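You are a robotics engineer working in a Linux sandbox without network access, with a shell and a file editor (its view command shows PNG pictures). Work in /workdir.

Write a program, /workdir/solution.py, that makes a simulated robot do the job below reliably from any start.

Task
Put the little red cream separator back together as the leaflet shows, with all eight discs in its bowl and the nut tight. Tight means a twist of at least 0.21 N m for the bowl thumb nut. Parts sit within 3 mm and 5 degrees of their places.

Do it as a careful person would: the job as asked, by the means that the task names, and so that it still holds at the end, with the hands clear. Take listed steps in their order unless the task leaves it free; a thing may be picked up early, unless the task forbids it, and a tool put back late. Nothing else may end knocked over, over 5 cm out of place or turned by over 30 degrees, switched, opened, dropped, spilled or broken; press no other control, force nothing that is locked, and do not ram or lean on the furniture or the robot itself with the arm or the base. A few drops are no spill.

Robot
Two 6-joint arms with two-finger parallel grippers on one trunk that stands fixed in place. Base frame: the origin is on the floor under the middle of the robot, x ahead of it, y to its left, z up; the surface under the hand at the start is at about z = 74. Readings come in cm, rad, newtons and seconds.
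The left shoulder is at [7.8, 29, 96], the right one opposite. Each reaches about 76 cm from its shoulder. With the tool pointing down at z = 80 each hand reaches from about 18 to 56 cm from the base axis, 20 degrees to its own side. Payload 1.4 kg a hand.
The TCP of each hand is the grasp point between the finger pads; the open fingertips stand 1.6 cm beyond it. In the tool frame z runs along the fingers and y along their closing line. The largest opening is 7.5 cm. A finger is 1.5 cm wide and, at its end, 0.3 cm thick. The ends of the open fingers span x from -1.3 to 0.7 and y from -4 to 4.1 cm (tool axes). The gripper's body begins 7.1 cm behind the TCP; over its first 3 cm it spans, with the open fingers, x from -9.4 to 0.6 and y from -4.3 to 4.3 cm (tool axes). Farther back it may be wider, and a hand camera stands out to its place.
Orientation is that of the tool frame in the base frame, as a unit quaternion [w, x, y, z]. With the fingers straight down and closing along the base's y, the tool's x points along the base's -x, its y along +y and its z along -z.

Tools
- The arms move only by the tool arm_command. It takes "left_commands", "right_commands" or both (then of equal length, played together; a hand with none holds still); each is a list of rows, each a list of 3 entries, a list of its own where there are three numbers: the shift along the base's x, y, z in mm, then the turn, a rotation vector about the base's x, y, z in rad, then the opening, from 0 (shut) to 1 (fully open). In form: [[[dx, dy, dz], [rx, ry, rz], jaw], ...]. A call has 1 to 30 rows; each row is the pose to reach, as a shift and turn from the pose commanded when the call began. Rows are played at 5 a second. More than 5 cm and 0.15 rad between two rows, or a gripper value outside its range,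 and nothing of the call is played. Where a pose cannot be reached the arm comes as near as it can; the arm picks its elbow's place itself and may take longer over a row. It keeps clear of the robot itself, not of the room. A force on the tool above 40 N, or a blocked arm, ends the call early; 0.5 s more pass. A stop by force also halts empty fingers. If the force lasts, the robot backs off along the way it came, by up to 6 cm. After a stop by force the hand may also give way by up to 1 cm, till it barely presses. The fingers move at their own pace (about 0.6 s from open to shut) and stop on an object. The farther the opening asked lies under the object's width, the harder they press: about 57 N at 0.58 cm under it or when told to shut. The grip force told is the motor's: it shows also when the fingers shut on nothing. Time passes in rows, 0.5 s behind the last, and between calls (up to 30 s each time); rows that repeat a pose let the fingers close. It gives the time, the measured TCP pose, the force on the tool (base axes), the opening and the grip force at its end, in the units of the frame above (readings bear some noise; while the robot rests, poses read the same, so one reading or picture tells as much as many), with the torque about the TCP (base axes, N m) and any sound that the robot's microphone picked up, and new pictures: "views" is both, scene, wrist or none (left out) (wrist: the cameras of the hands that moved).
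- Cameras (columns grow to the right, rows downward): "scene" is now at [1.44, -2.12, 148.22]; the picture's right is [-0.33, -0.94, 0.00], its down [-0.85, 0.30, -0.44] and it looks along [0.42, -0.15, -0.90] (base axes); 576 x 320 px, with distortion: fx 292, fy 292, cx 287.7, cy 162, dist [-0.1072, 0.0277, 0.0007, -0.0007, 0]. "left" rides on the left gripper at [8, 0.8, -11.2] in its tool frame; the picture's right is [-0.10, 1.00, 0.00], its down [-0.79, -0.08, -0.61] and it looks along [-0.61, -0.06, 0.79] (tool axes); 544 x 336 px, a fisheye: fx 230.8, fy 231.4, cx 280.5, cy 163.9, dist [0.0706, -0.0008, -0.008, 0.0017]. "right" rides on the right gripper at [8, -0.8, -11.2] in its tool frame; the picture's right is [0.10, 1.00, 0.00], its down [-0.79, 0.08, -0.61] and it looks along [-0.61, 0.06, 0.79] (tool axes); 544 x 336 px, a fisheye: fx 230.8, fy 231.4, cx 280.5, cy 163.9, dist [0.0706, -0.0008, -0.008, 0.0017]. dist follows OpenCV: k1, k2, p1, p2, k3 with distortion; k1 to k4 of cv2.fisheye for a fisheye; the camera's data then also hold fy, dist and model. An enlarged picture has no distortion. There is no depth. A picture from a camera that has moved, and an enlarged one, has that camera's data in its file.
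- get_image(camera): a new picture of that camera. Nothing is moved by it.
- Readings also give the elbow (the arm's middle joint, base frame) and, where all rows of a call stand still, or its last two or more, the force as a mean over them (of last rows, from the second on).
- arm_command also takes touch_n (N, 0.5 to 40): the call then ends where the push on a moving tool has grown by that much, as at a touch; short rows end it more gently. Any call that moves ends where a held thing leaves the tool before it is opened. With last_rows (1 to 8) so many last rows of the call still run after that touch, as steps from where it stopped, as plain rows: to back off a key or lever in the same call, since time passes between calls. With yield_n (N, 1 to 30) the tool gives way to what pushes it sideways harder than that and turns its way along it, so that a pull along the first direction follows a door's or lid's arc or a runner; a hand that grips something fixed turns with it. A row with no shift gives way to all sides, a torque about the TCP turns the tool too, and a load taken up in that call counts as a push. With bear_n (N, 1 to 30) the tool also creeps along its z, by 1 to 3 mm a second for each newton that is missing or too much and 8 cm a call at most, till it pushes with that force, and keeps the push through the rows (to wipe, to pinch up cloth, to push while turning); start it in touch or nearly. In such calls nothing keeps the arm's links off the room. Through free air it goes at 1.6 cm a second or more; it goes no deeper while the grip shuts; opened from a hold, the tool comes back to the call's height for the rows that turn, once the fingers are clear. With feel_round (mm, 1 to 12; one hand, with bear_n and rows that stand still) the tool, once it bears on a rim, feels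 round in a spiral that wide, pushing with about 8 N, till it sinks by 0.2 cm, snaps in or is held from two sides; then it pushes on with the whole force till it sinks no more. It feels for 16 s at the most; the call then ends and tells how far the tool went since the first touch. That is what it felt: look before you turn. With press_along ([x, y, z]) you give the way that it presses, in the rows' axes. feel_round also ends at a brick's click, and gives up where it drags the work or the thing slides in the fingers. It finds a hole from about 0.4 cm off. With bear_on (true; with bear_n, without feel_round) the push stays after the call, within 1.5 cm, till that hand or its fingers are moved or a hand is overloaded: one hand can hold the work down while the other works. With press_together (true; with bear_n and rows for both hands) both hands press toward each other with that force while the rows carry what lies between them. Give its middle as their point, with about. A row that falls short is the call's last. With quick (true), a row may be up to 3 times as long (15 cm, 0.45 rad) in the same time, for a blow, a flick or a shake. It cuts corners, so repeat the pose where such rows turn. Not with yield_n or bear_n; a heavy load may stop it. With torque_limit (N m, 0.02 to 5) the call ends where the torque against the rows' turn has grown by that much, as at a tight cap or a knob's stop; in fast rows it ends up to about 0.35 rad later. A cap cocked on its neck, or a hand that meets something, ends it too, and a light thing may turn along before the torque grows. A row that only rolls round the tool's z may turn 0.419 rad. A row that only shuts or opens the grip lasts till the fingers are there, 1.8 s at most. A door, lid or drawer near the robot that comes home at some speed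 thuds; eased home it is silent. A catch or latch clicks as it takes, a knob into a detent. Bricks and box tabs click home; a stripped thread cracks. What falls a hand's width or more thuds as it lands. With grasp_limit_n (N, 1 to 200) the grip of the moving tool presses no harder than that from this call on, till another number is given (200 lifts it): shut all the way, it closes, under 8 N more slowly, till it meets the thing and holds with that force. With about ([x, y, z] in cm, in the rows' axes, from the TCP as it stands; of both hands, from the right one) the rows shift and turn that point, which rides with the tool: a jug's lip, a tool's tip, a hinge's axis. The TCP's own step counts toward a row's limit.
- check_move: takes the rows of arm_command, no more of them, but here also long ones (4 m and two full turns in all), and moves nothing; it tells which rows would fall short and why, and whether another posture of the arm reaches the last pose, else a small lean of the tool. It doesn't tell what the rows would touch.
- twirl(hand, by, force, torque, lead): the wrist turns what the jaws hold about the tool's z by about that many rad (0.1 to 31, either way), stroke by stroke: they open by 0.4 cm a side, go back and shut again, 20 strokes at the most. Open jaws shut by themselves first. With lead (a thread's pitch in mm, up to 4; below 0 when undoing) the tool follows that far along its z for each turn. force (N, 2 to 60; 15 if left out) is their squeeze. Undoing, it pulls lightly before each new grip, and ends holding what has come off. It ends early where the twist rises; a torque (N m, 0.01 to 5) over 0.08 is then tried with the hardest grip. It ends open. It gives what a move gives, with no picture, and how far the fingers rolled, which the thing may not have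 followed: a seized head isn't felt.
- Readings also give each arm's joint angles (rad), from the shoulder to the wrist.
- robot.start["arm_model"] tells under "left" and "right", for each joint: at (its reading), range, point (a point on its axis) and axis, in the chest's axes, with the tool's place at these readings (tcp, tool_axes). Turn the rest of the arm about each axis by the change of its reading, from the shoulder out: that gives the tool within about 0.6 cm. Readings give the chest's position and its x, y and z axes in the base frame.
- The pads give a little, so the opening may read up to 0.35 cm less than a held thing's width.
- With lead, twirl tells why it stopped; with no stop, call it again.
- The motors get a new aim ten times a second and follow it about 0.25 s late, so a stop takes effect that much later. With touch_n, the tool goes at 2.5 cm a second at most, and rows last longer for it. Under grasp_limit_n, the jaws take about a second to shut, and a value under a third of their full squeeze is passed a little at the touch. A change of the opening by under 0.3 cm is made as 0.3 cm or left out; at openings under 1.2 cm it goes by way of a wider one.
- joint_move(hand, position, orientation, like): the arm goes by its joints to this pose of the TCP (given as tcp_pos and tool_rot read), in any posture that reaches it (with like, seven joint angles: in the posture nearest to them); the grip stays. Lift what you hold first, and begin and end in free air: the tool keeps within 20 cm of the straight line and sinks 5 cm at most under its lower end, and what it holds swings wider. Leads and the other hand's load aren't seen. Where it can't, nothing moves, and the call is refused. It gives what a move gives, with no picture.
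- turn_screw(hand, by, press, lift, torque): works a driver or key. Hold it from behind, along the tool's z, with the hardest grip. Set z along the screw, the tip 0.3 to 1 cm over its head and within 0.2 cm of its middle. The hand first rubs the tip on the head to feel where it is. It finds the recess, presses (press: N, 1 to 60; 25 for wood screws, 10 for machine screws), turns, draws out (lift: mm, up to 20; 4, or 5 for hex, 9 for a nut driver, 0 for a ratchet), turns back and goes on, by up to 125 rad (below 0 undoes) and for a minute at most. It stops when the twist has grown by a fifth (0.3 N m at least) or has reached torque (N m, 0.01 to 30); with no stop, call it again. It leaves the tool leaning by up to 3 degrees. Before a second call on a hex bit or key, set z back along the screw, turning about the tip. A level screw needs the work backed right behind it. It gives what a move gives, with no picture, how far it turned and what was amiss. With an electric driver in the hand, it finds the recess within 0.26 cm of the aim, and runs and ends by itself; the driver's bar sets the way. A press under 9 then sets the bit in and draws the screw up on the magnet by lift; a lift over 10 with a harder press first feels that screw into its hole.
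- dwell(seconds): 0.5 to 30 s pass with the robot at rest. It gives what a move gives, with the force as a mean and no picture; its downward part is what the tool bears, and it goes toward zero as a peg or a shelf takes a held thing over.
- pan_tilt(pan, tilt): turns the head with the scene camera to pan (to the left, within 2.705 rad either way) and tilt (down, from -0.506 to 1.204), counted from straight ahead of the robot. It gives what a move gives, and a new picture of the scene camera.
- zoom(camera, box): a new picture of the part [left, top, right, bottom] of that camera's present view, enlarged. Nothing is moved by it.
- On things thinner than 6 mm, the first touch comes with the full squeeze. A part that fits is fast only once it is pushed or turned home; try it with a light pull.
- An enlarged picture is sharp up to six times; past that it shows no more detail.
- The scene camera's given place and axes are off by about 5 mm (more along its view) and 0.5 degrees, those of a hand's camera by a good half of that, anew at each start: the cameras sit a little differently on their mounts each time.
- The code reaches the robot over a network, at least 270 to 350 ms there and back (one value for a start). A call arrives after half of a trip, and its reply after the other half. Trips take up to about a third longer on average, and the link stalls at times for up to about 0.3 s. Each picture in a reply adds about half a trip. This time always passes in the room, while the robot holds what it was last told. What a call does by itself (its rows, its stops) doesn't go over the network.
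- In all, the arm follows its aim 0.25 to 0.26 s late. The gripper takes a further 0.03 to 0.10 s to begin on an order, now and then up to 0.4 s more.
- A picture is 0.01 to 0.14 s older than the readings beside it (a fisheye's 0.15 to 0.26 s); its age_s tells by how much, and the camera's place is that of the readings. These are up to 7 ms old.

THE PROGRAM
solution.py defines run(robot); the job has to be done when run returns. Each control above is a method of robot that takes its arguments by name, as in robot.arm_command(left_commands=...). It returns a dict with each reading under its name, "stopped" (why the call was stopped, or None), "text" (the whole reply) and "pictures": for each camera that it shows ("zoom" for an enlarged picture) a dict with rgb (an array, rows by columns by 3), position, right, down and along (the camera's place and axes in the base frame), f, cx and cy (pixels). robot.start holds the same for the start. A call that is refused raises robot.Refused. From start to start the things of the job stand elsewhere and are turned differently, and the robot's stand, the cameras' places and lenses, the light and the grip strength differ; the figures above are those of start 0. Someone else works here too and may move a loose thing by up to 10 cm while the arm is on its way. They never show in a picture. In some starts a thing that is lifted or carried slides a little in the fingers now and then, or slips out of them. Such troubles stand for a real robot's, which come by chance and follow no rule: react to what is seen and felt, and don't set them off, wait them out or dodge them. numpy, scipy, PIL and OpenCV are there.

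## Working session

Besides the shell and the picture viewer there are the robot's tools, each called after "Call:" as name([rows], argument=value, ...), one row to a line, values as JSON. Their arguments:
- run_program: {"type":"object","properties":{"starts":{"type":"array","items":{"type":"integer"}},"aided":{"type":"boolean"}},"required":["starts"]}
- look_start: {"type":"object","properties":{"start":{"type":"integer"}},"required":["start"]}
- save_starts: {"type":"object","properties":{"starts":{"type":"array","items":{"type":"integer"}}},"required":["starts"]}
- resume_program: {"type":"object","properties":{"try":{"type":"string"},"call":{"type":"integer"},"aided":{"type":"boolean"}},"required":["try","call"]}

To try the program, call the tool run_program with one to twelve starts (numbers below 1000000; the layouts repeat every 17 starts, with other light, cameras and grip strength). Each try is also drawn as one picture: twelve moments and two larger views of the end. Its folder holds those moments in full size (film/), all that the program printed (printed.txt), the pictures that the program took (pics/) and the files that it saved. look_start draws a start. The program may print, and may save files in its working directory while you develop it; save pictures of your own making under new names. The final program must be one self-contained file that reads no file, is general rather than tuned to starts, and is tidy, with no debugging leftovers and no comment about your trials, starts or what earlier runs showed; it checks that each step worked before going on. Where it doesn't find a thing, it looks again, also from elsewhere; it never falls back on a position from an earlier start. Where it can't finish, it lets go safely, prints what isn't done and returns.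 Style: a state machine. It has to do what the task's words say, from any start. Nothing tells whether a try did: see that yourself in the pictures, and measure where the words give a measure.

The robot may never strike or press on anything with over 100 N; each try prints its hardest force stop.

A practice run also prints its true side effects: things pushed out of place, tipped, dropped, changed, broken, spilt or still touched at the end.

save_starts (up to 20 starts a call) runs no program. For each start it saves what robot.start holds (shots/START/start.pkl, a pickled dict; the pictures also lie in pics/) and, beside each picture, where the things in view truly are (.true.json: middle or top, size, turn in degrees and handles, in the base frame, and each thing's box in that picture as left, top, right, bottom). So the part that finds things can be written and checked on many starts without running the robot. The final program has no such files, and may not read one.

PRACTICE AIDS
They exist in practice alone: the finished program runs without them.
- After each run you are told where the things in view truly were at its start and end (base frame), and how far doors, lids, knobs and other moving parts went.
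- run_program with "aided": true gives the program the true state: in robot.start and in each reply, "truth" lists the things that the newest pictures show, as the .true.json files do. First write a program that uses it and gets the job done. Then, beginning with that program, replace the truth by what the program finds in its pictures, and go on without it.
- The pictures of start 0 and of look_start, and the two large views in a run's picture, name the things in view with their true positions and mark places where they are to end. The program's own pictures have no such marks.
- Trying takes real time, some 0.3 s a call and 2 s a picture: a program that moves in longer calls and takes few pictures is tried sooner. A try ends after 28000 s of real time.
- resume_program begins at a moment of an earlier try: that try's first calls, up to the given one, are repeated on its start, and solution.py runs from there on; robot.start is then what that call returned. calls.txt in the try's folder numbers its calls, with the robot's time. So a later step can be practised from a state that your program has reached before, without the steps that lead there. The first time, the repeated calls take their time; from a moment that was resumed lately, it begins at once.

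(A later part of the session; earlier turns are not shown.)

```bash
cd /workdir; cat dev/src/d_arm.py
```

```text
# ---------------------------------------------------------------- the arms

JOINTS = [0, 1, 3, 4, 5, 6]
FULL_OPENING = 7.5
GREATEST_LEAD = np.array([1.5, 1.5, 3.0, 0.06, 0.06, 0.06])
FAST, BRISK, SLOW = 4.0, 1.5, 0.5       # cm per row


class Slipped(Exception):
    """What the hand held has left it."""


def tool_axes(heading, tilt):
    """Fingers down and closing level; they lean forward by tilt toward the heading."""
    angles = np.stack(np.broadcast_arrays(heading, -np.asarray(tilt)), -1)
    return Rotation.from_euler("ZY", angles).as_matrix() * [-1, 1, -1]


class Kinematics:
    """A turret, three parallel pitch joints, a side joint and a roll joint."""

    def __init__(self, model, chest):
        self.rest = np.array(model["at"])[JOINTS]
        self.limits = np.array(model["range"])[JOINTS]
        self.points = np.array(model["point"])[JOINTS] + chest
        self.axes = unit(np.array(model["axis"])[JOINTS])
        self.tool = pose(np.array(model["tcp"]) + chest, orthonormal(model["tool_axes"]))
        turret, shoulder, elbow, pitch, side, roll = self.points
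        wrist = roll + self.axes[5] * ((side - roll) @ self.axes[5])
        self.wrist = apply(inverse(self.tool), wrist)
        self.links = np.linalg.norm([elbow - shoulder, pitch - elbow, wrist - pitch], axis=1)
        self.offset = np.linalg.norm((shoulder - turret)[:2])
        self.zero, natural = self.angles(self.tool[None])[:2]
        self.signs = np.sign((natural[0] * self.axes).sum(1))
        self.limits[2, 0] = self.rest[2] - self.zero[0, 2] + 0.15      # keeps the elbow a little bent

    def angles(self, T):
        """Geometric joint angles of the tool poses, their axes, and how far the elbow is stretched."""
        wrist = T[:, :3, :3] @ self.wrist + T[:, :3, 3]
        fingers = T[:, :3, 2]
        out = unit((wrist - self.points[0]) * [1, 1, 0])
        across = np.cross(UP, out)
        pitch = np.arctan2((fingers * out).sum(1), fingers[:, 2]) % (2 * np.pi)
        link = np.sin(pitch)[:, None] * out + np.cos(pitch)[:, None] * UP
        hinge = np.cross(link, across)
        side = np.arcsin(np.clip((fingers * across).sum(1), -1, 1))
        roll = np.arctan2(-(T[:, :3, 1] * hinge).sum(1), (T[:, :3, 0] * hinge).sum(1))
        joint = wrist - self.links[2] * link
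        r, z = ((joint - self.points[0]) * out).sum(1) - self.offset, joint[:, 2] - self.points[1, 2]
        upper, fore = self.links[:2]
        bend = np.arccos(np.clip((r * r + z * z - upper ** 2 - fore ** 2) / (2 * upper * fore), -1, 1))
        lift = np.arctan2(r, z) - np.arctan2(fore * np.sin(bend), upper + fore * np.cos(bend))
        angles = np.stack([np.arctan2(out[:, 1], out[:, 0]), lift, bend, pitch - lift - bend, side, roll], 1)
        axes = np.stack([np.broadcast_to(UP, out.shape), across, across, across, hinge, fingers], 1)
        return angles, axes, upper + fore - np.hypot(r, z)

    def solve(self, T):
        """Joint angles for an array of tool poses, and their least margin to a limit (rad)."""
        angles, _, slack = self.angles(T)
        q = self.rest + self.signs * (angles - self.zero)
        q[:, 5] = wrap(q[:, 5])
        margin = np.minimum(q - self.limits[:, 0], self.limits[:, 1] - q).min(1)
        return q, np.minimum(margin, slack / 6 - 0.05)

    def forward(self, q):
        """Tool poses, joint axes and joint points for an array of joint angles."""
        D = np.tile(np.eye(4), (len(q), 1, 1))
        axes, points = [], []
        for axis, point, angle in zip(self.axes, self.points, (q - self.rest).T):
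            axes.append(D[:, :3, :3] @ axis)
            points.append(D[:, :3, :3] @ point + D[:, :3, 3])
            R = turn(np.outer(angle, axis))
            D = D @ pose(point - R @ point, R)
        return D @ self.tool, np.stack(axes, 1), np.stack(points, 1)


class Calibration:
    """The difference between an arm's readings and its true pose.

    The state holds, six numbers each: joint offsets, sag under weight, gear errors, backlash,
    the error of the arm's mount, and a local error that fades as the arm moves on.
    """
    LOCAL = np.r_[[0.08] * 3, [0.2 * DEG] * 3]

    def __init__(self, kinematics, belief):
        self.kinematics, self.belief = kinematics, belief
        sigma = np.r_[np.array([1.2, 1.5, 1.5, 2, 2, 2.5]) * DEG, np.array([0, 1, 1.2, 1.5, 1, 1]) * DEG,
                      [0.8 * DEG] * 6, [0.07 * DEG] * 6, [0.6] * 3, [1.0 * DEG] * 3, self.LOCAL]
        self.state = np.zeros(36)
        self.state[18:24] = -np.array([0.12, 0.04, 0.04, 0.04, 0, 0]) * DEG
        belief.renew(self, np.diag(sigma ** 2 + 1e-12))

    def correct(self, step):
        self.state += step

    def factors(self, q, direction):
        """What each group of joint errors is multiplied by, and the derivative of the tool's twist by the joints."""
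        tool, axes, points = self.kinematics.forward(q)
        tcp = tool[:, None, :3, 3]
        masses = [(points[:, 1:3].mean(1), 1.2, 2), (points[:, 2:4].mean(1), 1.0, 3),
                  (points[:, 4], 0.5, 4), ((points[:, 5] + tcp[:, 0]) / 2, 1.0, 6)]
        load = sum(mass * (np.cross(UP, centre[:, None] - points) * axes).sum(2) * (np.arange(6) < carriers)
                   for centre, mass, carriers in masses) / 40
        factors = np.stack(np.broadcast_arrays(1.0, load, q - [0, 0.5, 1.5, 0.7, 1.57, 0], direction), 1)
        return factors, np.concatenate([np.cross(axes, tcp - points), axes], 2).transpose(0, 2, 1)

    def true_poses(self, q, direction):
        bent = q + (self.factors(q, direction)[0] * self.state[:24].reshape(4, 6)).sum(1)
        poses = motion(self.state[24:30], self.kinematics.points[0]) @ self.kinematics.forward(bent)[0]
        return motion(self.state[30:], poses[:, :3, 3]) @ poses

    def rates(self, q, direction):
        """Derivative of the tool's twist by the state."""
        (factors,), (jacobian,) = self.factors(q[None], direction)
        lever = self.kinematics.forward(q[None])[0][0, :3, 3] - self.kinematics.points[0]
        return np.hstack([jacobian * factor for factor in factors] + [carried(lever), np.eye(6)])

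    def travel(self, distance):
        keep = np.r_[np.ones(30), np.full(6, np.exp(-distance / 15))]
        self.state *= keep
        self.belief.renew(self, np.diag((1 - keep ** 2) * np.r_[np.zeros(30), self.LOCAL ** 2]), {self: np.diag(keep)})


class Arm:
    """Moves one arm through true poses and keeps track of what it was told and where it is."""

    def __init__(self, robot, side, belief):
        self.robot, self.side = robot, side
        self.kinematics = Kinematics(robot.start["arm_model"][side], np.array(robot.start["chest position"]))
        self.calibration = Calibration(self.kinematics, belief)
        self.turret = self.kinematics.points[0]
        self.direction = np.zeros(6)
        self.q = None
        self.take_readings(robot.start)
        self.commanded, self.lead = self.read.copy(), np.zeros(6)
        self.jaw = 1.0
        self.lens = robot.start["pictures"][side]
        self.mount = self.told_mount = inverse(self.read) @ camera_pose(self.lens)
        self.calibrated = False

    def take_readings(self, reply):
        w, x, y, z = reply[self.side + "_tool_rot"]
        self.take_pose(pose(reply[self.side + "_tcp_pos"], Rotation.from_quat([x, y, z, w]).as_matrix()))
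        self.reply, self.width = reply, reply[self.side + "_width"]

    def take_pose(self, read):
        q = self.kinematics.solve(read[None])[0][0]
        if self.q is not None:
            self.direction = np.clip(self.direction + (q - self.q) / 0.003, -1, 1)
            change = twist_to(self.read, read)
            self.calibration.travel(np.linalg.norm(change[:3]) + 15 * np.linalg.norm(change[3:]))
        self.read, self.q = read, q

    @property
    def tool(self):
        """The true pose of the tool, as far as it is known."""
        return self.calibration.true_poses(self.q[None], self.direction)[0]

    @property
    def camera(self):
        return self.tool @ self.mount

    def camera_rates(self, pivot):
        rates = carried(pivot - self.tool[:3, 3]) @ self.calibration.rates(self.q, self.direction)
        return {self.calibration: rates}

    def look(self, points):
        """An enlarged picture of the hand camera that holds the points."""
        whole = Picture({**self.lens, "rgb": self.lens["rgb"][:8, :8]})
        whole.T = self.camera
        height, width = self.lens["rgb"].shape[:2]
        pixels = whole.project(points).clip(0, [width, height])
        half = np.clip(np.ptp(pixels, axis=0).max() / 2 + 12, 100, height / 2 - 1)
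        middle = np.clip((pixels.min(0) + pixels.max(0)) / 2, half, [width - half, height - half])
        box = np.r_[middle - half, middle + half].tolist()
        return self.still_picture(lambda: self.robot.zoom(camera=self.side, box=box)["pictures"]["zoom"])

    def look_round(self):
        return self.still_picture(lambda: self.robot.get_image(camera=self.side)["pictures"][self.side])

    def still_picture(self, take):
        """Takes a picture, and takes it again while the arm still swings."""
        for _ in range(5):
            data = take()
            drift = twist_to(self.read @ self.told_mount, camera_pose(data))
            if np.linalg.norm(drift[:3]) < 0.15 and np.linalg.norm(drift[3:]) < 0.45 * DEG:
                break
            self.take_readings(self.robot.dwell(seconds=0.5))
        self.take_pose(camera_pose(data) @ inverse(self.told_mount))
        picture = Picture(data)
        picture.T, picture.source = self.camera, self
        return picture

    def find_fingers(self):
        """Learns where the camera sits on the gripper from the fingertips.  Returns whether they were found."""
        tips = both_fingers(FINGERTIP, self.width)
        picture = self.look(apply(self.tool, np.concatenate(tips)))
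        picture.T = self.told_mount
        fingers = Body([(Wire(tip, 0.08), np.eye(4)) for tip in tips], np.eye(4))
        fit = match(picture, [fingers], [], np.zeros(3), spread(0.3, 0.2 * DEG), tries=5)
        if fit.support > 0.55:
            self.mount = inverse(motion(fit.twist, np.zeros(3))) @ self.told_mount
        return fit.support > 0.55

    def joints_for(self, goals, before=None):
        """The joint readings at which the tool truly has these poses, and their margins to the limits."""
        q, margin = self.kinematics.solve(goals)
        for _ in range(3):
            direction = 0.0 if before is None else np.clip(self.direction + (q - before) / 0.003, -1, 1)
            read = self.kinematics.forward(q)[0] @ inverse(self.calibration.true_poses(q, direction)) @ goals
            q, margin = self.kinematics.solve(read)
        return q, margin

    def leg(self, start, goal, straight):
        """Joint angles along a straight line or along the joints' own arcs."""
        limits = self.kinematics.limits + [0.02, -0.02]
        end = np.clip(self.joints_for(goal[None], start)[0][0], *limits.T)
        first, last = self.kinematics.forward(np.array([start, end]))[0]
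        twist = twist_to(first, last)
        count = 2 + int(np.linalg.norm(twist[:3]) + 20 * np.abs(end - start).max())
        shares = np.arange(1, count + 1)[:, None] / count
        if not straight:
            return start + shares * (end - start)
        line = np.array([motion(twist * share, first[:3, 3]) @ first for share in shares])
        return np.clip(self.kinematics.solve(line)[0], *limits.T)

    def trajectory(self, legs):
        """Joint angles, one set a row, along legs of (goal, straight, cm per row), with rounded corners."""
        path, pace = [self.q], []
        for goal, straight, speed in legs:
            q = self.leg(path[-1], goal, straight)
            path.extend(q)
            pace.extend([speed] * len(q))
        path = np.array(path)
        poses = self.kinematics.forward(path)[0]
        shifts = np.linalg.norm(np.diff(poses[:, :3, 3], axis=0), axis=1)
        turns = np.linalg.norm(rotation_vector(poses[1:, :3, :3] @ poses[:-1, :3, :3].transpose(0, 2, 1)), axis=1)
        lengths = np.max([shifts, 30 * turns, 33 * np.abs(np.diff(path[:, :4], axis=0)).max(1)], 0) + 1e-6
        time = np.r_[0, np.cumsum(lengths / pace)]
        count = int(np.ceil(time[-1]))
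        window = np.hanning(2 + int(np.clip(1.5 * min(max(pace), lengths.sum()) + 1, 1, 6)))[1:-1]
        moments = np.arange(2 - len(window), count + len(window)) * time[-1] / count
        return np.stack([np.convolve(np.interp(moments, time, column), window / window.sum(), "valid")
                         for column in path.T], 1)

    def play(self, poses, opening=None, **options):
        """Sends commanded poses.  Returns why the arm stopped early, or None."""
        if opening is not None:
            self.jaw = float(np.clip(opening / FULL_OPENING, 0, 1))
        for first in range(0, len(poses), 30):
            line = [self.commanded] + poses[first:first + 30]
            rows = [[(10 * twist[:3]).tolist(), twist[3:].tolist(), self.jaw]
                    for T in line[1:] for twist in [twist_to(self.commanded, T)]]
            self.take_readings(self.robot.arm_command(**{self.side + "_commands": rows}, **options))
            stopped = self.reply["stopped"] or ("out of reach" if "out of reach" in self.reply["text"] else None)
            if stopped:
                self.commanded = self.nearest_on(line) if "row's line" in stopped else self.read.copy()
                if "left the tool" in stopped:
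                    raise Slipped
                return stopped
            self.commanded = line[-1]
        return None

    def nearest_on(self, poses):
        """The pose along a line of poses that is nearest to the reading."""
        line = [motion(twist_to(a, b) * share, a[:3, 3]) @ a for a, b in zip(poses, poses[1:])
                for share in np.linspace(0, 1, 6)]
        return min(line, key=lambda T: np.linalg.norm(twist_to(T, self.read) * [1, 1, 1, 10, 10, 10]))

    def move(self, legs, opening=None, free=True, **options):
        """Follows the legs.  The commands lead by as much as the tool last trailed them in free air."""
        poses = self.kinematics.forward(self.trajectory(legs))[0]
        stopped = self.play(list(motion(self.lead, poses[:, :3, 3]) @ poses), opening, **options)
        if free and not stopped:
            self.take_lead()
        return stopped

    def take_lead(self):
        self.lead = np.clip(twist_to(self.read, self.commanded), -GREATEST_LEAD, GREATEST_LEAD)

    def settle(self, goal, tolerance, tries=4):
        """Corrects the pose by the readings until it is within the tolerance (level, upright)."""
        self.take_lead()
        for _ in range(tries):
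            miss = twist_to(self.tool, goal)
            if np.all(np.abs([np.linalg.norm(miss[:2]), miss[2]]) < tolerance) and np.linalg.norm(miss[3:]) < 1 * DEG:
                break
            self.move([(pose(0.03 * unit(miss[:3])) @ goal, True, SLOW)])

    def set_opening(self, opening, rows=1, **options):
        return self.play([self.commanded] * rows, opening, **options)

    def parked(self):
        """A pose at the robot's side, out of the scene camera's view of the table."""
        heading = (40 if self.side == "left" else -78) * DEG
        return pose(self.turret * [1, 1, 0] + [26 * np.cos(heading), 26 * np.sin(heading), 104],
                    tool_axes(heading, 22 * DEG))


class Head:
    """The scene camera."""

    def __init__(self, robot, belief):
        self.robot, self.belief = robot, belief
        self.view = self.camera = None

    def correct(self, step):
        self.camera = motion(step, self.camera[:3, 3]) @ self.camera

    def camera_rates(self, pivot):
        return {self: carried(pivot - self.camera[:3, 3])}

    def aim(self, pan, tilt):
        self.view = Picture(self.robot.pan_tilt(pan=pan, tilt=tilt)["pictures"]["scene"])
        self.view.source, self.camera = self, self.view.T
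        self.belief.renew(self, spread([0.5, 0.5, 0.8], 0.5 * DEG, self.camera[:3, :3]))
        return self.view

    def look(self, point, width):
        """An enlarged picture that spans this width at the point.  The head turns if it has to."""
        self.view.T = self.camera
        if not self.view.shows(self.view.project(point), 25):
            way = point - self.camera[:3, 3]
            self.aim(0.7 * np.arctan2(way[1], way[0]), 1.0)
        span = self.view.focal[0] * width / np.linalg.norm(point - self.camera[:3, 3])
        half = self.view.size * span / self.view.size[0] / 2
        middle = np.clip(self.view.project(point), half, self.view.size - half)
        reply = self.robot.zoom(camera="scene", box=np.r_[middle - half, middle + half].tolist())
        picture = Picture(reply["pictures"]["zoom"])
        picture.T, picture.source = self.camera, self
        return picture
```

```bash
cd /workdir; cat dev/src/e_world.py dev/src/f_plan.py
```

```text
# ---------------------------------------------------------------- the things on the table

GOOD_FIT = 0.42     # share of an outline that has to lie on edges


class Part(Body):
    """A part with its estimated pose."""

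    def __init__(self, kind, T):
        super().__init__(kind.pieces, T)
        self.kind = kind
        self.holder = None
        self.seated = False

    def correct(self, step):
        self.T = motion(step, self.position) @ self.T
        if self.holder:
            self.holder.T[:2, 3] = self.position[:2]

    def rates(self, pivot):
        return {self: carried(pivot - self.position)}


class World:
    """Where the parts are, kept up to date from pictures."""

    def __init__(self, robot):
        self.belief = Belief()
        self.head = Head(robot, self.belief)
        self.arms = [Arm(robot, side, self.belief) for side in ("left", "right")]
        self.parts, self.fixtures = [], []

    def of_kind(self, kind):
        return [part for part in self.parts if part.kind is kind]

    @property
    def stand(self):
        return self.of_kind(STAND)[0]

    def put_in_holder(self, part):
        part.holder = Body(part.kind.holder, pose((*part.position[:2], MAT)) @ spin(yaw_of(self.stand.T)))

    def take_out(self, part):
        """The part is no longer where the map has it; its holder stays."""
        self.parts.remove(part)
        if part.holder:
            self.fixtures.append(part.holder)
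        part.holder = None

    def bodies(self, without=()):
        holders = [part.holder for part in self.parts if part.holder]
        return [body for body in self.parts + holders + self.fixtures if body not in without]

    def screens(self, picture, subjects):
        """What may hide the subjects in the picture."""
        def cone(body):
            way = body.middle - picture.eye
            return way, np.linalg.norm(body.points() - body.middle, axis=1).max() / np.linalg.norm(way)

        cones = [cone(subject) for subject in subjects]
        screens = [body for body in self.bodies(subjects) for way, size in [cone(body)]
                   if any(angle_between(way, other) < size + other_size for other, other_size in cones)]
        if isinstance(picture.source, Arm):
            screens.append(gripper_body(picture.source.tool, picture.source.width))
        return screens

    def seen_rates(self, picture, part, pivot):
        """How errors make the part seem displaced in the picture."""
        rates = {member: -block for member, block in picture.source.camera_rates(pivot).items()}
        return {**rates, **(part.rates(pivot) if part else {})}

    @staticmethod
    def fit_noise(picture, pivot):
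        way = pivot - picture.eye
        distance = np.linalg.norm(way)
        return spread(np.array([0.001, 0.001, 0.003]) * distance, 0.3 * DEG, swing(UP, way))

    def take_in(self, picture, rates, prior, fit):
        self.belief.update(rates, prior, fit)
        picture.T = picture.source.camera

    def observe(self, picture, part, others=(), tries=2):
        """Fits a part to the picture and learns from it if the fit is good."""
        pivot = part.middle
        rates = self.seen_rates(picture, part, pivot)
        prior = self.belief.uncertainty(rates) + self.fit_noise(picture, pivot)
        fit = match(picture, [part], self.screens(picture, [part]) + list(others), pivot, prior, tries)
        if fit.support > GOOD_FIT:
            self.take_in(picture, rates, prior, fit)
        return fit

    def in_view(self, picture, count):
        """The parts that show best in the picture."""
        parts = [part for part in self.parts if picture.shows(picture.project(part.middle), 15)
                 and (part.middle - picture.eye) @ picture.T[:3, 2] > 3]
        parts.sort(key=lambda part: np.linalg.norm(part.middle - picture.eye) / np.sqrt(part.kind.shape.radius))
        return parts[:count]

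    def locate_camera(self, picture):
        """Finds a camera's pose from all the parts that it shows.  Returns whether that worked."""
        parts = self.in_view(picture, 9)
        if not parts:
            return False
        pivot = np.mean([part.middle for part in parts], 0)
        rates = self.seen_rates(picture, None, pivot)
        noise = spread(0.3, 0.7 * DEG)
        prior = self.belief.uncertainty({**rates, **self.stand.rates(pivot)}) + noise
        fit = match(picture, parts, self.screens(picture, parts), pivot, prior, tries=6)
        if fit.support < 0.3:
            return False
        self.take_in(picture, {**rates, **self.stand.rates(pivot)}, prior, fit)
        return sum(self.observe(picture, part, tries=1).support > GOOD_FIT for part in parts[:6]) >= 2

    # ------------------------------------------------------------ finding parts

    @staticmethod
    def resting_spread(part, leaning):
        turns = 3 * DEG if len(part.pieces) > 1 else 0.01 * DEG
        if leaning:
            return spread([0.5, 0.5, 0.35], [7 * DEG, 7 * DEG, turns])
        return spread([0.5, 0.5, 0.1 if part.kind is BASE else 0.03], [0.3 * DEG, 0.3 * DEG, turns])

    @staticmethod
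    def turned_right(picture, kind, T):
        """The pose, turned so that a spout's tube or the stand's label lies where the picture has it."""
        if len(kind.pieces) == 1:
            return T
        angles = np.arange(-180, 180, 2) * DEG
        if kind is STAND:
            angles, colour = np.arange(120, 241) * DEG, "red"
            points = Lathe.revolve((5.45, 4), np.linspace(-30, 30, 31) * DEG)
        else:
            colour = kind.colour
            points = np.array([(x, y, 2.5 - x / 9) for x in np.arange(6, 11.1, 0.5) for y in (-0.5, 0, 0.5)])
        poses = T @ spin(angles)
        places = apply_all(poses, points)
        shown = picture.coloured(picture.project(places), colour) != (kind is STAND)
        hidden = Body(solid(kind.shape), T).hides(places.reshape(-1, 3), picture.eye).reshape(shown.shape)
        scores = np.where(hidden, 0.4, shown).mean(1)
        return poses[np.convolve(np.pad(scores, 3, "wrap"), np.ones(7), "valid").argmax()]

    def sightings(self, picture, kind, centre, reach, leaning):
        """Parts of a kind that the picture seems to show round the centre, each with its support."""
        level = centre * [1, 1, 0] + UP * (MAT + (0 if leaning else kind.rest))
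        guesses = [pose(level)]
        if leaning:
            guesses += [raised(pose(level, turn(13 * DEG * Lathe.revolve((1, 0), angle))), -0.2)
                        for angle in np.arange(6) * 60 * DEG]
        found = []
        for guess in guesses:
            for T in search(picture, kind, guess, reach, 1 if leaning else kind.count + 1):
                part = Part(kind, self.turned_right(picture, kind, T))
                if kind.holder and not leaning:
                    self.put_in_holder(part)
                screens = self.screens(picture, [part]) + ([part.holder] if part.holder else [])
                screens = [body for body in screens if getattr(body, "kind", None) is not kind]
                prior = self.resting_spread(part, leaning) + self.fit_noise(picture, part.middle)
                fit = match(picture, [part], screens, part.middle, prior, tries=int(leaning))
                shown = fit.count / len(part.outline(picture.eye)[0])
                if fit.support > GOOD_FIT and shown > 0.45:
                    part.T = motion(fit.twist, part.middle) @ part.T
                    found.append((fit.support - 0.1 * (1 - shown), part, picture, leaning))
        return found

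    def missing(self):
        return [kind for kind in KINDS if len(self.of_kind(kind)) < kind.count]

    def admit(self, sightings):
        """Takes the best sightings of missing parts whose places are free into the map."""
        for _, part, picture, leaning in sorted(sightings, key=lambda sighting: -sighting[0]):
            radius = part.kind.shape.radius
            free = all(np.linalg.norm((other.position - part.position)[:2]) > 0.75 * (other.kind.shape.radius + radius)
                       for other in self.parts)
            if free and part.kind in self.missing():
                picture.T = picture.source.camera
                if not leaning:
                    part.T = pose((*part.position[:2], MAT + part.kind.rest)) @ spin(yaw_of(part.T))
                self.parts.append(part)
                self.belief.renew(part, self.resting_spread(part, leaning))
                self.observe(picture, part, tries=1)

    def find_in(self, pictures, centre, reach):
        """Looks for all missing parts: first upright, then leaning."""
        for leaning in (False, True):
            self.admit([sighting for kind in self.missing() for picture in pictures
                        for sighting in self.sightings(picture, kind, centre, reach, leaning)])
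        return not self.missing()

# ---------------------------------------------------------------- choosing grips and ways

HEADINGS = np.arange(-180, 180, 10) * DEG
TILTS = np.arange(0, 61, 5) * DEG
CRUISE = MAT + 12.5         # nothing loose stands this tall


@dataclass
class Plan:
    cost: float
    arm: Arm
    hold: np.ndarray        # the tool in the part's frame
    target: np.ndarray      # the part where it is put
    contact: np.ndarray     # where the pads touch the part, in the tool frame


def clearance(world, points, radii=0.0, without=()):
    """For each row of points, the least gap between balls round them and the things in the room."""
    front = world.stand.position[0] + 19.5 + 0.2 * (points[..., 2] - TABLE)
    leaflet = np.max([front - points[..., 0], np.abs(points[..., 1] - world.stand.position[1]) - 20,
                      points[..., 2] - 104], 0)
    gaps = (leaflet - radii).min(-1)
    low, high = points.reshape(-1, 3).min(0), points.reshape(-1, 3).max(0)
    for body in world.bodies(without):
        if np.linalg.norm(np.clip(body.middle, low, high) - body.middle) < 19:
            gaps = np.minimum(gaps, (body.distance(points) - radii).min(-1))
    return gaps


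def hand_clearance(world, arm, tools, opening, touched=()):
    """Gap round the hand and wrist at each of the tool poses.  The fingers may come near what is touched."""
    balls = hand_balls(arm.mount)
    joints = arm.kinematics.forward(arm.kinematics.solve(tools)[0])[2]
    links = np.stack([joints[:, 4], joints[:, 3], (2 * joints[:, 3] + joints[:, 2]) / 3], 1)
    centres = np.concatenate([apply_all(tools, balls[:, :3]), links], 1)
    radii = np.r_[balls[:, 3] + 0.3, [5.0] * 3]
    return np.min([clearance(world, centres, radii), (centres[..., 2] - radii).min(1) - MAT,
                   clearance(world, apply_all(tools, finger_points(opening)), without=touched)], 0)


def holds(grip, side):
    """Tool poses in a part's frame: tilts by headings."""
    axes = tool_axes(*[angles.ravel() for angles in np.meshgrid(HEADINGS, TILTS)])
    contacts = np.repeat([pad_contact(grip.depth, tilt) for tilt in TILTS], len(HEADINGS), 0)
    return pose(UP * grip.height + side * grip.wall * axes[:, :, 1], axes) @ pose(-contacts)


def pose_costs(world, arm, tools, rise, opening, touched):
    """How awkward it is to come down by rise to each of the tool poses; infinite where it can't be done."""
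    q, margin = arm.joints_for(tools)
    margin = np.minimum(margin, arm.joints_for(raised(tools, rise))[1])
    costs = np.full(len(tools), np.inf)
    able = margin > 0.03
    if able.any():
        gap = hand_clearance(world, arm, tools[able], opening, touched)
        twisted = q[able, 5] ** 2 + 4 * (q[able, 4] - np.pi / 2) ** 2
        costs[able] = np.where(gap > 0.2, 4 * np.maximum(1 - margin[able] / 0.3, 0) ** 2
                               + 4 * np.maximum(1.3 - gap, 0) ** 2 + 0.6 * twisted, np.inf)
    return costs.reshape(len(TILTS), len(HEADINGS))


def pick_rise(part):
    """Height over the grip from which the hand looks at a part, and by which it lifts it."""
    return max(part.kind.shape.height - GRIPS[part.kind].height + 3.0, 4.5 if part.kind is PLUG else 3.5)


def best_plan(world, arm, part, target, rise, beneath, keep_bearing):
    """The best way for the arm to take the part to the target, onto the parts beneath, or None."""
    grip = GRIPS[part.kind]
    touched = [part, part.holder]
    touched += beneath if np.linalg.norm((part.position - target[:3, 3])[:2]) < 3 else []
    best = None
    for side in (-1, 1) if grip.wall else (1,):
        tools = holds(grip, side)
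        picks = pose_costs(world, arm, part.T @ tools, pick_rise(part), grip.opening, touched)
        puts = pose_costs(world, arm, target @ tools, rise, grip.opening, beneath + [part])
        costs = picks + (puts if keep_bearing else puts.min(1, keepdims=True))
        costs += ((TILTS[:, None] / DEG - grip.tilt) / 15) ** 2
        if part.kind is RING and part.holder:
            askew = np.abs(np.cos(HEADINGS + yaw_of(part.T) - yaw_of(part.holder.T)))
            costs += np.where(askew < 0.6, 30 * askew ** 2, np.inf)     # the fingers have to close between its bars
        if len(part.pieces) > 1:
            costs[:, -side * np.sin(HEADINGS) > 0.9] = np.inf
        tilt, heading = np.unravel_index(costs.argmin(), costs.shape)
        if costs[tilt, heading] < (best.cost if best else np.inf):
            turned = 0.0 if keep_bearing else HEADINGS[puts[tilt].argmin()] - HEADINGS[heading]
            best = Plan(costs[tilt, heading], arm, tools[tilt * len(HEADINGS) + heading], target @ spin(turned),
                        pad_contact(grip.depth, TILTS[tilt]))
    return best


def best_stroke(world, nut, touched):
    """The arm and the tool poses in the nut's frame for the longest clockwise stroke round it."""
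    grip, best = GRIPS[NUT], (0, None, None)
    tools = holds(grip, 1).reshape(len(TILTS), len(HEADINGS), 4, 4)
    for arm in world.arms:
        costs = pose_costs(world, arm, nut @ tools.reshape(-1, 4, 4), 2.0, grip.opening, touched)
        for tilt, first in zip(*np.nonzero(costs < 5)):
            turns = np.arange(first, first - 19, -1)
            turns = turns[:np.r_[costs[tilt, turns] < 5, False].argmin()]
            score = len(turns) * (1 - 0.08 * costs[tilt, turns].mean()) * np.cos(TILTS[tilt]) + arm.calibrated
            best = max(best, (score, arm, tools[tilt, turns]), key=lambda option: option[0])
    return best[1:]


def route(world, arm, goal, load=None):
    """Legs that go up, across and down to the goal, as low as is safe.  load: a held body, in the tool frame."""
    start = arm.tool
    tips = np.vstack([finger_points(arm.width)] + ([load.points()] if load else []))
    best = -np.inf, None
    for extra in np.arange(0, 25, 3):
        rises = [np.clip(CRUISE + extra - apply(T, tips)[:, 2].min(), 0, 25) for T in (start, goal)]
        if np.linalg.norm((goal - start)[:2, 3]) < 2.5:
            rises = [extra, extra]
        rises[1] = max(rises[1], 2.0 if load else 0.0)
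        legs = [(raised(start, rises[0]), True, FAST), (raised(goal, rises[1]), False, FAST), (goal, True, BRISK)]
        joints = arm.trajectory(legs)
        tools = arm.calibration.true_poses(np.linspace(joints[:-1], joints[1:], 3)[:2].reshape(-1, 6), 0.0)
        tools = np.concatenate([[start, goal], tools])
        gaps = np.minimum(hand_clearance(world, arm, tools, arm.width), clearance(world, apply_all(tools, tips)))
        away = [np.linalg.norm((tools - T)[:, :2, 3], axis=1) for T in (start, goal)]
        spare = (gaps - np.min([gaps[k] - 0.3 + 0.5 * away[k] for k in (0, 1)], 0).clip(None, 2.5)).min()
        if spare >= 0:
            return legs
        best = max(best, (spare, legs), key=lambda option: option[0])
    return best[1]
```

```bash
cd /workdir; cat dev/src/g_job.py
```

```text
# ---------------------------------------------------------------- the job

class Failure(Exception):
    """The job can't go on."""


def lined_up(T, target, keep_bearing):
    """The target, turned about its axis to be nearest to the pose unless its bearing matters."""
    return target if keep_bearing else pose(target[:3, 3], swing(T[:3, 2], target[:3, 2]) @ T[:3, :3])


class Job:
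    """A state machine: each state is a method that returns the next state."""

    def __init__(self, robot):
        self.robot = robot
        self.world = World(robot)
        self.steps = list(STEPS)
        self.arm = self.part = self.plan = self.load = None
        self.attempts = 0

    def note(self, *what):
        pass

    @property
    def step(self):
        return self.steps[0]

    @property
    def grip(self):
        return GRIPS[self.step.kind]

    @property
    def tower(self):
        return [part for part in self.world.parts if part.seated]

    @property
    def support(self):
        return self.world.of_kind(self.step.on)[0]

    @property
    def held(self):
        pieces = self.load.pieces
        if self.part.kind is RING:      # it may be squashed between the fingers
            across, squash = self.plan.hold[:3, 1], 1 - (self.arm.width + 0.15) / (2 * RING.shape.radius)
            pieces = [(RING.shape, pose(rotation=np.eye(3) - squash * np.outer(across, across)))]
        return Body(pieces, self.arm.tool @ self.load.T)

    def seat(self):
        """Where the part of this step belongs."""
        support = self.support
        seat = support.T @ pose(UP * self.step.height)
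        if self.step.bearing is not None:
            seat = seat @ spin(yaw_of(self.world.stand.T) + self.step.bearing - yaw_of(seat))
        return seat

    def clear_height(self):
        """Height over the seat at which the part passes over the tower."""
        return max(part.top for part in self.tower) - self.seat()[2, 3] + 1.2

    def travel(self, arm, goal, **options):
        stopped = arm.move(route(self.world, arm, goal, self.load if arm is self.arm else None), **options)
        self.note("travel", stopped)
        return stopped

    def park(self, arm):
        if np.linalg.norm((arm.tool - arm.parked())[:3, 3]) > 3:
            self.travel(arm, arm.parked())

    def take_over(self, arm):
        """Makes this arm the one that works."""
        for other in self.world.arms:
            if other is not arm:
                self.park(other)
        self.arm = arm
        if not arm.calibrated:
            self.calibrate(arm)

    def calibrate(self, arm):
        """Looks at the table from a few sides to learn the arm's errors."""
        stand, side = self.world.stand.position, np.sign(arm.turret[1])
        height = max(body.top for body in self.world.bodies()) + 10
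        fingers_found, views = False, 0
        for aside, back, turned, tilt in ((22, 8, 25, 15), (5, 9, -20, 25), (15, 14, 0, 20), (10, 5, 10, 30)):
            way = (stand + [0, side * aside, 0] - arm.turret) * [1, 1, 0]
            place = arm.turret * [1, 1, 0] + unit(way) * min(np.linalg.norm(way) - back, 44) + UP * height
            heading = np.arctan2(way[1], way[0]) - side * turned * DEG
            self.travel(arm, pose(place, tool_axes(heading, tilt * DEG)), opening=FULL_OPENING)
            fingers_found = fingers_found or arm.find_fingers()
            views += fingers_found and self.world.locate_camera(arm.look_round())
            if views == 2:
                arm.calibrated = True
                return
        raise Failure(f"the {arm.side} hand's camera can't find its bearings")

    def lower(self, height, speed=SLOW):
        """Lowers the held part to a height over its seat; the soft arm limits the push.  Returns the height reached."""
        self.arm.move([(self.tool_over_seat(height), True, speed)], free=False)
        self.note("descend", height, twist_to(self.tool_over_seat(0), self.arm.tool))
        return (self.held.position - self.seat()[:3, 3])[2]

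    def setback(self, what):
        """Counts an attempt at this step that has failed."""
        self.note("setback", what)
        self.attempts += 1
        if self.attempts > 9:
            raise Failure(f"the {self.step.kind.name} {what}")

    # ------------------------------------------------------------ states

    def survey(self):
        world = self.world
        for arm in world.arms:
            arm.move([(arm.parked(), False, FAST)])
        for pan in (-0.15, 0.5, -0.8):
            for guess in search(world.head.aim(pan, 1.0), STAND, pose((45, 0, MAT)), (30, 55), 2):
                centre = guess[:3, 3]
                pictures = [world.head.look(centre + [1, 0, 1], 60)]
                world.admit(world.sightings(pictures[0], STAND, centre, (6, 6), False))
                if world.parts:
                    world.stand.seated = True
                    pictures += [world.head.look(centre + [1, aside, 1], 60) for aside in (27, -32)]
                    world.find_in(pictures, centre, (28, 56))
                    return self.look_elsewhere if world.missing() else self.choose
        raise Failure("the stand is not found")

    def look_elsewhere(self):
        world = self.world
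        for offset in ((-14, 34), (14, 34), (-14, -42), (12, -42), (-14, 0), (14, 0), (0, 58), (0, -64)):
            centre = world.stand.position + (*offset, 1)
            if world.find_in([world.head.look(centre, 60)], centre, (20, 30)):
                return self.choose
        raise Failure("not found: " + ", ".join(kind.name for kind in world.missing()))

    def choose(self):
        """Picks the part, the arm and the grip for the next step."""
        if not self.steps:
            return self.finish
        world, step = self.world, self.step
        parts = [part for part in world.of_kind(step.kind) if not part.seated]
        self.part = min(parts, key=lambda part: np.linalg.norm(part.position - world.stand.position))
        plans = [best_plan(world, arm, self.part, raised(self.seat(), step.drop), self.clear_height() - step.drop + 0.5,
                           self.tower, step.bearing is not None) for arm in world.arms]
        if not any(plans):
            raise Failure(f"no arm can bring the {step.kind.name} to its place")
        self.plan = min(filter(None, plans), key=lambda plan: plan.cost + (plan.arm is not self.arm))
        if not self.plan.arm.calibrated:
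            self.take_over(self.plan.arm)
            return self.choose
        self.take_over(self.plan.arm)
        return self.approach

    def approach(self):
        """Brings the open hand over the part and measures where that is."""
        world, arm, part = self.world, self.arm, self.part
        self.travel(arm, raised(part.T @ self.plan.hold, pick_rise(part)), opening=self.grip.opening)
        picture = arm.look(part.points())
        fit = world.observe(picture, part, tries=3)
        self.note("approach", picture, fit)
        if fit.support < GOOD_FIT:
            self.setback("is not where it was")
            world.take_out(part)
            return self.look_around
        return self.grasp

    def grasp(self):
        arm, part, grip = self.arm, self.part, self.grip
        goal = part.T @ self.plan.hold
        over = [goal @ inverse(self.plan.hold) @ raised(self.plan.hold, height)
                for height in (pick_rise(part) - 0.5, part.kind.shape.height - grip.height + grip.depth + 0.4)]
        arm.move([(T, True, BRISK) for T in over])
        arm.settle(over[1], (0.2, 0.6))
        arm.move([(goal, True, 0.8)], free=False)
        self.note("descend", twist_to(goal, arm.tool))
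        if arm.tool[2, 3] - goal[2, 3] < 0.7:
            arm.settle(goal, (0.12, 0.2), 2)
            self.note("at grip", twist_to(goal, arm.tool))
            arm.set_opening(0, 2, grasp_limit_n=grip.force)
            self.note("closed", arm.width)
            if -0.45 < arm.width - grip.width < 0.25 or part.kind is RING and 2.2 < arm.width < 3.1:
                return self.lift
        self.setback("can't be gripped")
        arm.set_opening(grip.opening, 2)
        arm.move([(over[0], True, 1.0)])
        world = self.world
        world.belief.loosen(part, world.resting_spread(part, True))
        return self.approach

    def lift(self):
        world, arm, part = self.world, self.arm, self.part
        world.take_out(part)
        contact = self.plan.contact
        slip = apply(inverse(arm.tool) @ part.T @ self.plan.hold, contact) - contact
        self.load = Body(part.pieces, pose(slip * [1, 0, 1]) @ inverse(self.plan.hold))
        arm.move([(raised(arm.tool, pick_rise(part)), True, 1.0)])
        self.note("lifted", arm.width)
        return self.carry

    def carry(self):
        self.travel(self.arm, raised(self.plan.target, self.clear_height() - self.step.drop) @ inverse(self.load.T))
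        return self.align

    def measure(self):
        """Measures the tower and the held part in one picture.  Returns whether both were seen."""
        world, arm = self.world, self.arm
        rim = [part for part in self.tower if part.kind.shape.radius > 5][-1]
        points = np.vstack([self.held.points(), rim.T[:3, 3] + Lathe.revolve((5.2, rim.kind.shape.height), np.arange(8) * np.pi / 4)])
        picture = arm.look(points)
        marks = list(dict.fromkeys([rim, self.support, self.tower[-1]]))
        fits = [world.observe(picture, part, [self.held]) for part in marks]
        pivot = apply(arm.tool, self.plan.contact)
        for scale in (1, 3):
            prior = spread(np.array([0.2, 0.04, 0.2]) * scale, np.array([1, 3, 1]) * scale * DEG, arm.tool[:3, :3])
            fit = match(picture, [self.held], world.screens(picture, [self.held]), pivot, prior, tries=3)
            if fit.support > GOOD_FIT:
                self.load.T = inverse(arm.tool) @ motion(fit.twist, pivot) @ self.held.T
                break
        self.note("measure", picture, fits, fit)
        return fit.support > GOOD_FIT and any(fit.support > GOOD_FIT for fit in fits)

    def tool_over_seat(self, height):
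        target = lined_up(self.held.T, self.seat() @ pose(UP * height), self.step.bearing is not None)
        return target @ inverse(self.load.T)

    def align(self):
        """Lines the part up with its seat and brings it to just over the seat's mouth."""
        if not self.measure():
            raise Failure(f"the {self.step.kind.name} is not seen in the hand")
        self.arm.move([(self.tool_over_seat(self.clear_height() - 0.3), True, SLOW),
                       (self.tool_over_seat(self.step.mouth + 0.5), True, 1.0)])
        return self.aim

    def aim(self):
        height = self.step.mouth + 0.5
        for _ in range(3):
            if not self.measure():
                raise Failure(f"the {self.step.kind.name} is not seen in the hand")
            miss = twist_to(self.held.T, self.tool_over_seat(height) @ self.load.T)
            self.arm.settle(self.tool_over_seat(height), (0.07, 0.3))
            self.note("aim", miss, twist_to(self.held.T, self.tool_over_seat(height) @ self.load.T))
            if np.linalg.norm(miss[:2]) < 0.4 and np.linalg.norm(miss[3:]) < 3 * DEG:
                break
        return self.insert

    def insert(self):
        """Lowers the part.  Where it lands on a rim, it is lifted and aimed anew."""
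        step = self.step
        lowest = step.drop - 0.5 * step.landed
        entry = max(lowest, step.mouth - 1.3)
        height = self.lower(entry)
        if height > max(step.drop + 0.35, step.mouth - 0.6):
            self.setback("does not go onto its seat")
            self.arm.move([(self.tool_over_seat(max(step.mouth, height) + 0.7), True, SLOW)])
            return self.aim
        if entry > lowest:
            self.lower(lowest, 1.0)
        return self.release

    def release(self):
        arm, step = self.arm, self.step
        rise = self.clear_height() - step.drop + 0.5
        self.part.T = lined_up(self.held.T, self.seat() @ pose(UP * step.drop * step.landed), False)
        arm.set_opening(self.grip.opening, 2)
        self.load = None
        arm.move([(raised(arm.tool, 1.5), True, SLOW), (raised(arm.tool, max(rise, pick_rise(self.part))), True, BRISK)])
        return self.verify

    def measure_seated(self):
        """Measures the part that was let go.  Returns how far it is off its seat, or None if it isn't seen."""
        world, part, support = self.world, self.part, self.support
        picture = self.arm.look(np.vstack([part.points(), support.points()[support.points()[:, 2] > part.position[2] - 1]]))
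        if part in world.parts:
            world.parts.remove(part)
        for mark in dict.fromkeys([world.stand, support]):
            world.observe(picture, mark, [part])
        world.parts.append(part)
        turns = 3 * DEG if len(part.pieces) > 1 else 0.01 * DEG
        world.belief.renew(part, spread([0.12, 0.12, 0.3], [2 * DEG, 2 * DEG, turns]), support.rates(part.position))
        fit = world.observe(picture, part, tries=3)
        miss = twist_to(lined_up(part.T, self.seat(), self.step.bearing is not None), part.T)
        self.note("verify", picture, fit, miss)
        return miss if fit.support > GOOD_FIT else None

    def verify(self):
        """Looks whether the part sits on its seat."""
        miss = self.measure_seated()
        if miss is None or np.abs(miss[:3]).max() > 1.3:
            self.note("NOT SEATED")
            if self.part.kind is BASE:
                raise Failure(f"the {self.part.kind.name} is not on its seat")
        return self.tighten if self.part.kind is NUT else self.next_step

    def tighten(self):
        """Turns the nut stroke by stroke until the twist rises."""
        nut = self.part
        arm, stroke = best_stroke(self.world, nut.T, self.tower + [nut])
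        self.take_over(arm)
        self.note("stroke", arm.side, len(stroke), angle_between(stroke[0][:3, 2], -UP) / DEG)
        self.travel(arm, raised(nut.T @ stroke[0], 2.5), opening=self.grip.opening)
        for count in range(16):
            self.measure_seated()
            nut.T = lined_up(pose(nut.position, self.nut_axes), self.seat() @ pose(UP * (nut.position - self.seat()[:3, 3])[2]), False) if count else nut.T
            self.nut_axes = nut.T[:3, :3]
            arm.move([(nut.T @ stroke[0], True, SLOW)])
            arm.settle(nut.T @ stroke[0], (0.1, 0.15), 3)
            arm.set_opening(0, 2, grasp_limit_n=15)
            self.note("closed", arm.width)
            stopped = arm.move([(nut.T @ tool, True, 3.0) for tool in stroke], free=False, torque_limit=0.2)
            turned = int(np.argmin([np.linalg.norm(twist_to(arm.tool, nut.T @ tool)[3:]) for tool in stroke]))
            self.note("twist", stopped, turned, arm.reply[arm.side + "_wrist_torque"], twist_to(nut.T @ stroke[turned], arm.tool))
            arm.set_opening(self.grip.opening, 2)
            arm.move([(raised(nut.T @ stroke[turned], 2.0), True, BRISK)] + [(raised(nut.T @ tool, 2.0), True, FAST) for tool in stroke[turned::-1]])
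            if stopped and turned < 6:
                break
        self.measure_seated()
        return self.next_step

    def recover(self):
        """The part has slipped out of the fingers."""
        self.setback("keeps slipping out of the fingers")
        self.load = None
        self.arm.set_opening(self.grip.opening, 5)
        if self.part in self.world.parts:
            self.world.take_out(self.part)
        self.arm.move([(raised(self.arm.tool, 2.0), True, BRISK)])
        return self.look_around

    def look_around(self):
        """Looks for a lost part near its last place."""
        self.park(self.arm)
        centre = self.part.position * [1, 1, 0] + UP * MAT
        picture = self.world.head.look(centre, 50)
        found = self.world.find_in([picture], centre, (14, 14))
        self.note("around", picture, found)
        return self.choose if found else self.look_elsewhere

    def next_step(self):
        self.part.seated, self.attempts = True, 0
        self.steps.pop(0)
        return self.choose

    def finish(self):
        for arm in self.world.arms:
            self.park(arm)
        return None


def run(robot):
    job = Job(robot)
    state = job.survey
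    try:
        while state:
            try:
                state = state()
            except Slipped:
                state = job.recover
    except Failure as failure:
        print("Not done:", failure)
```

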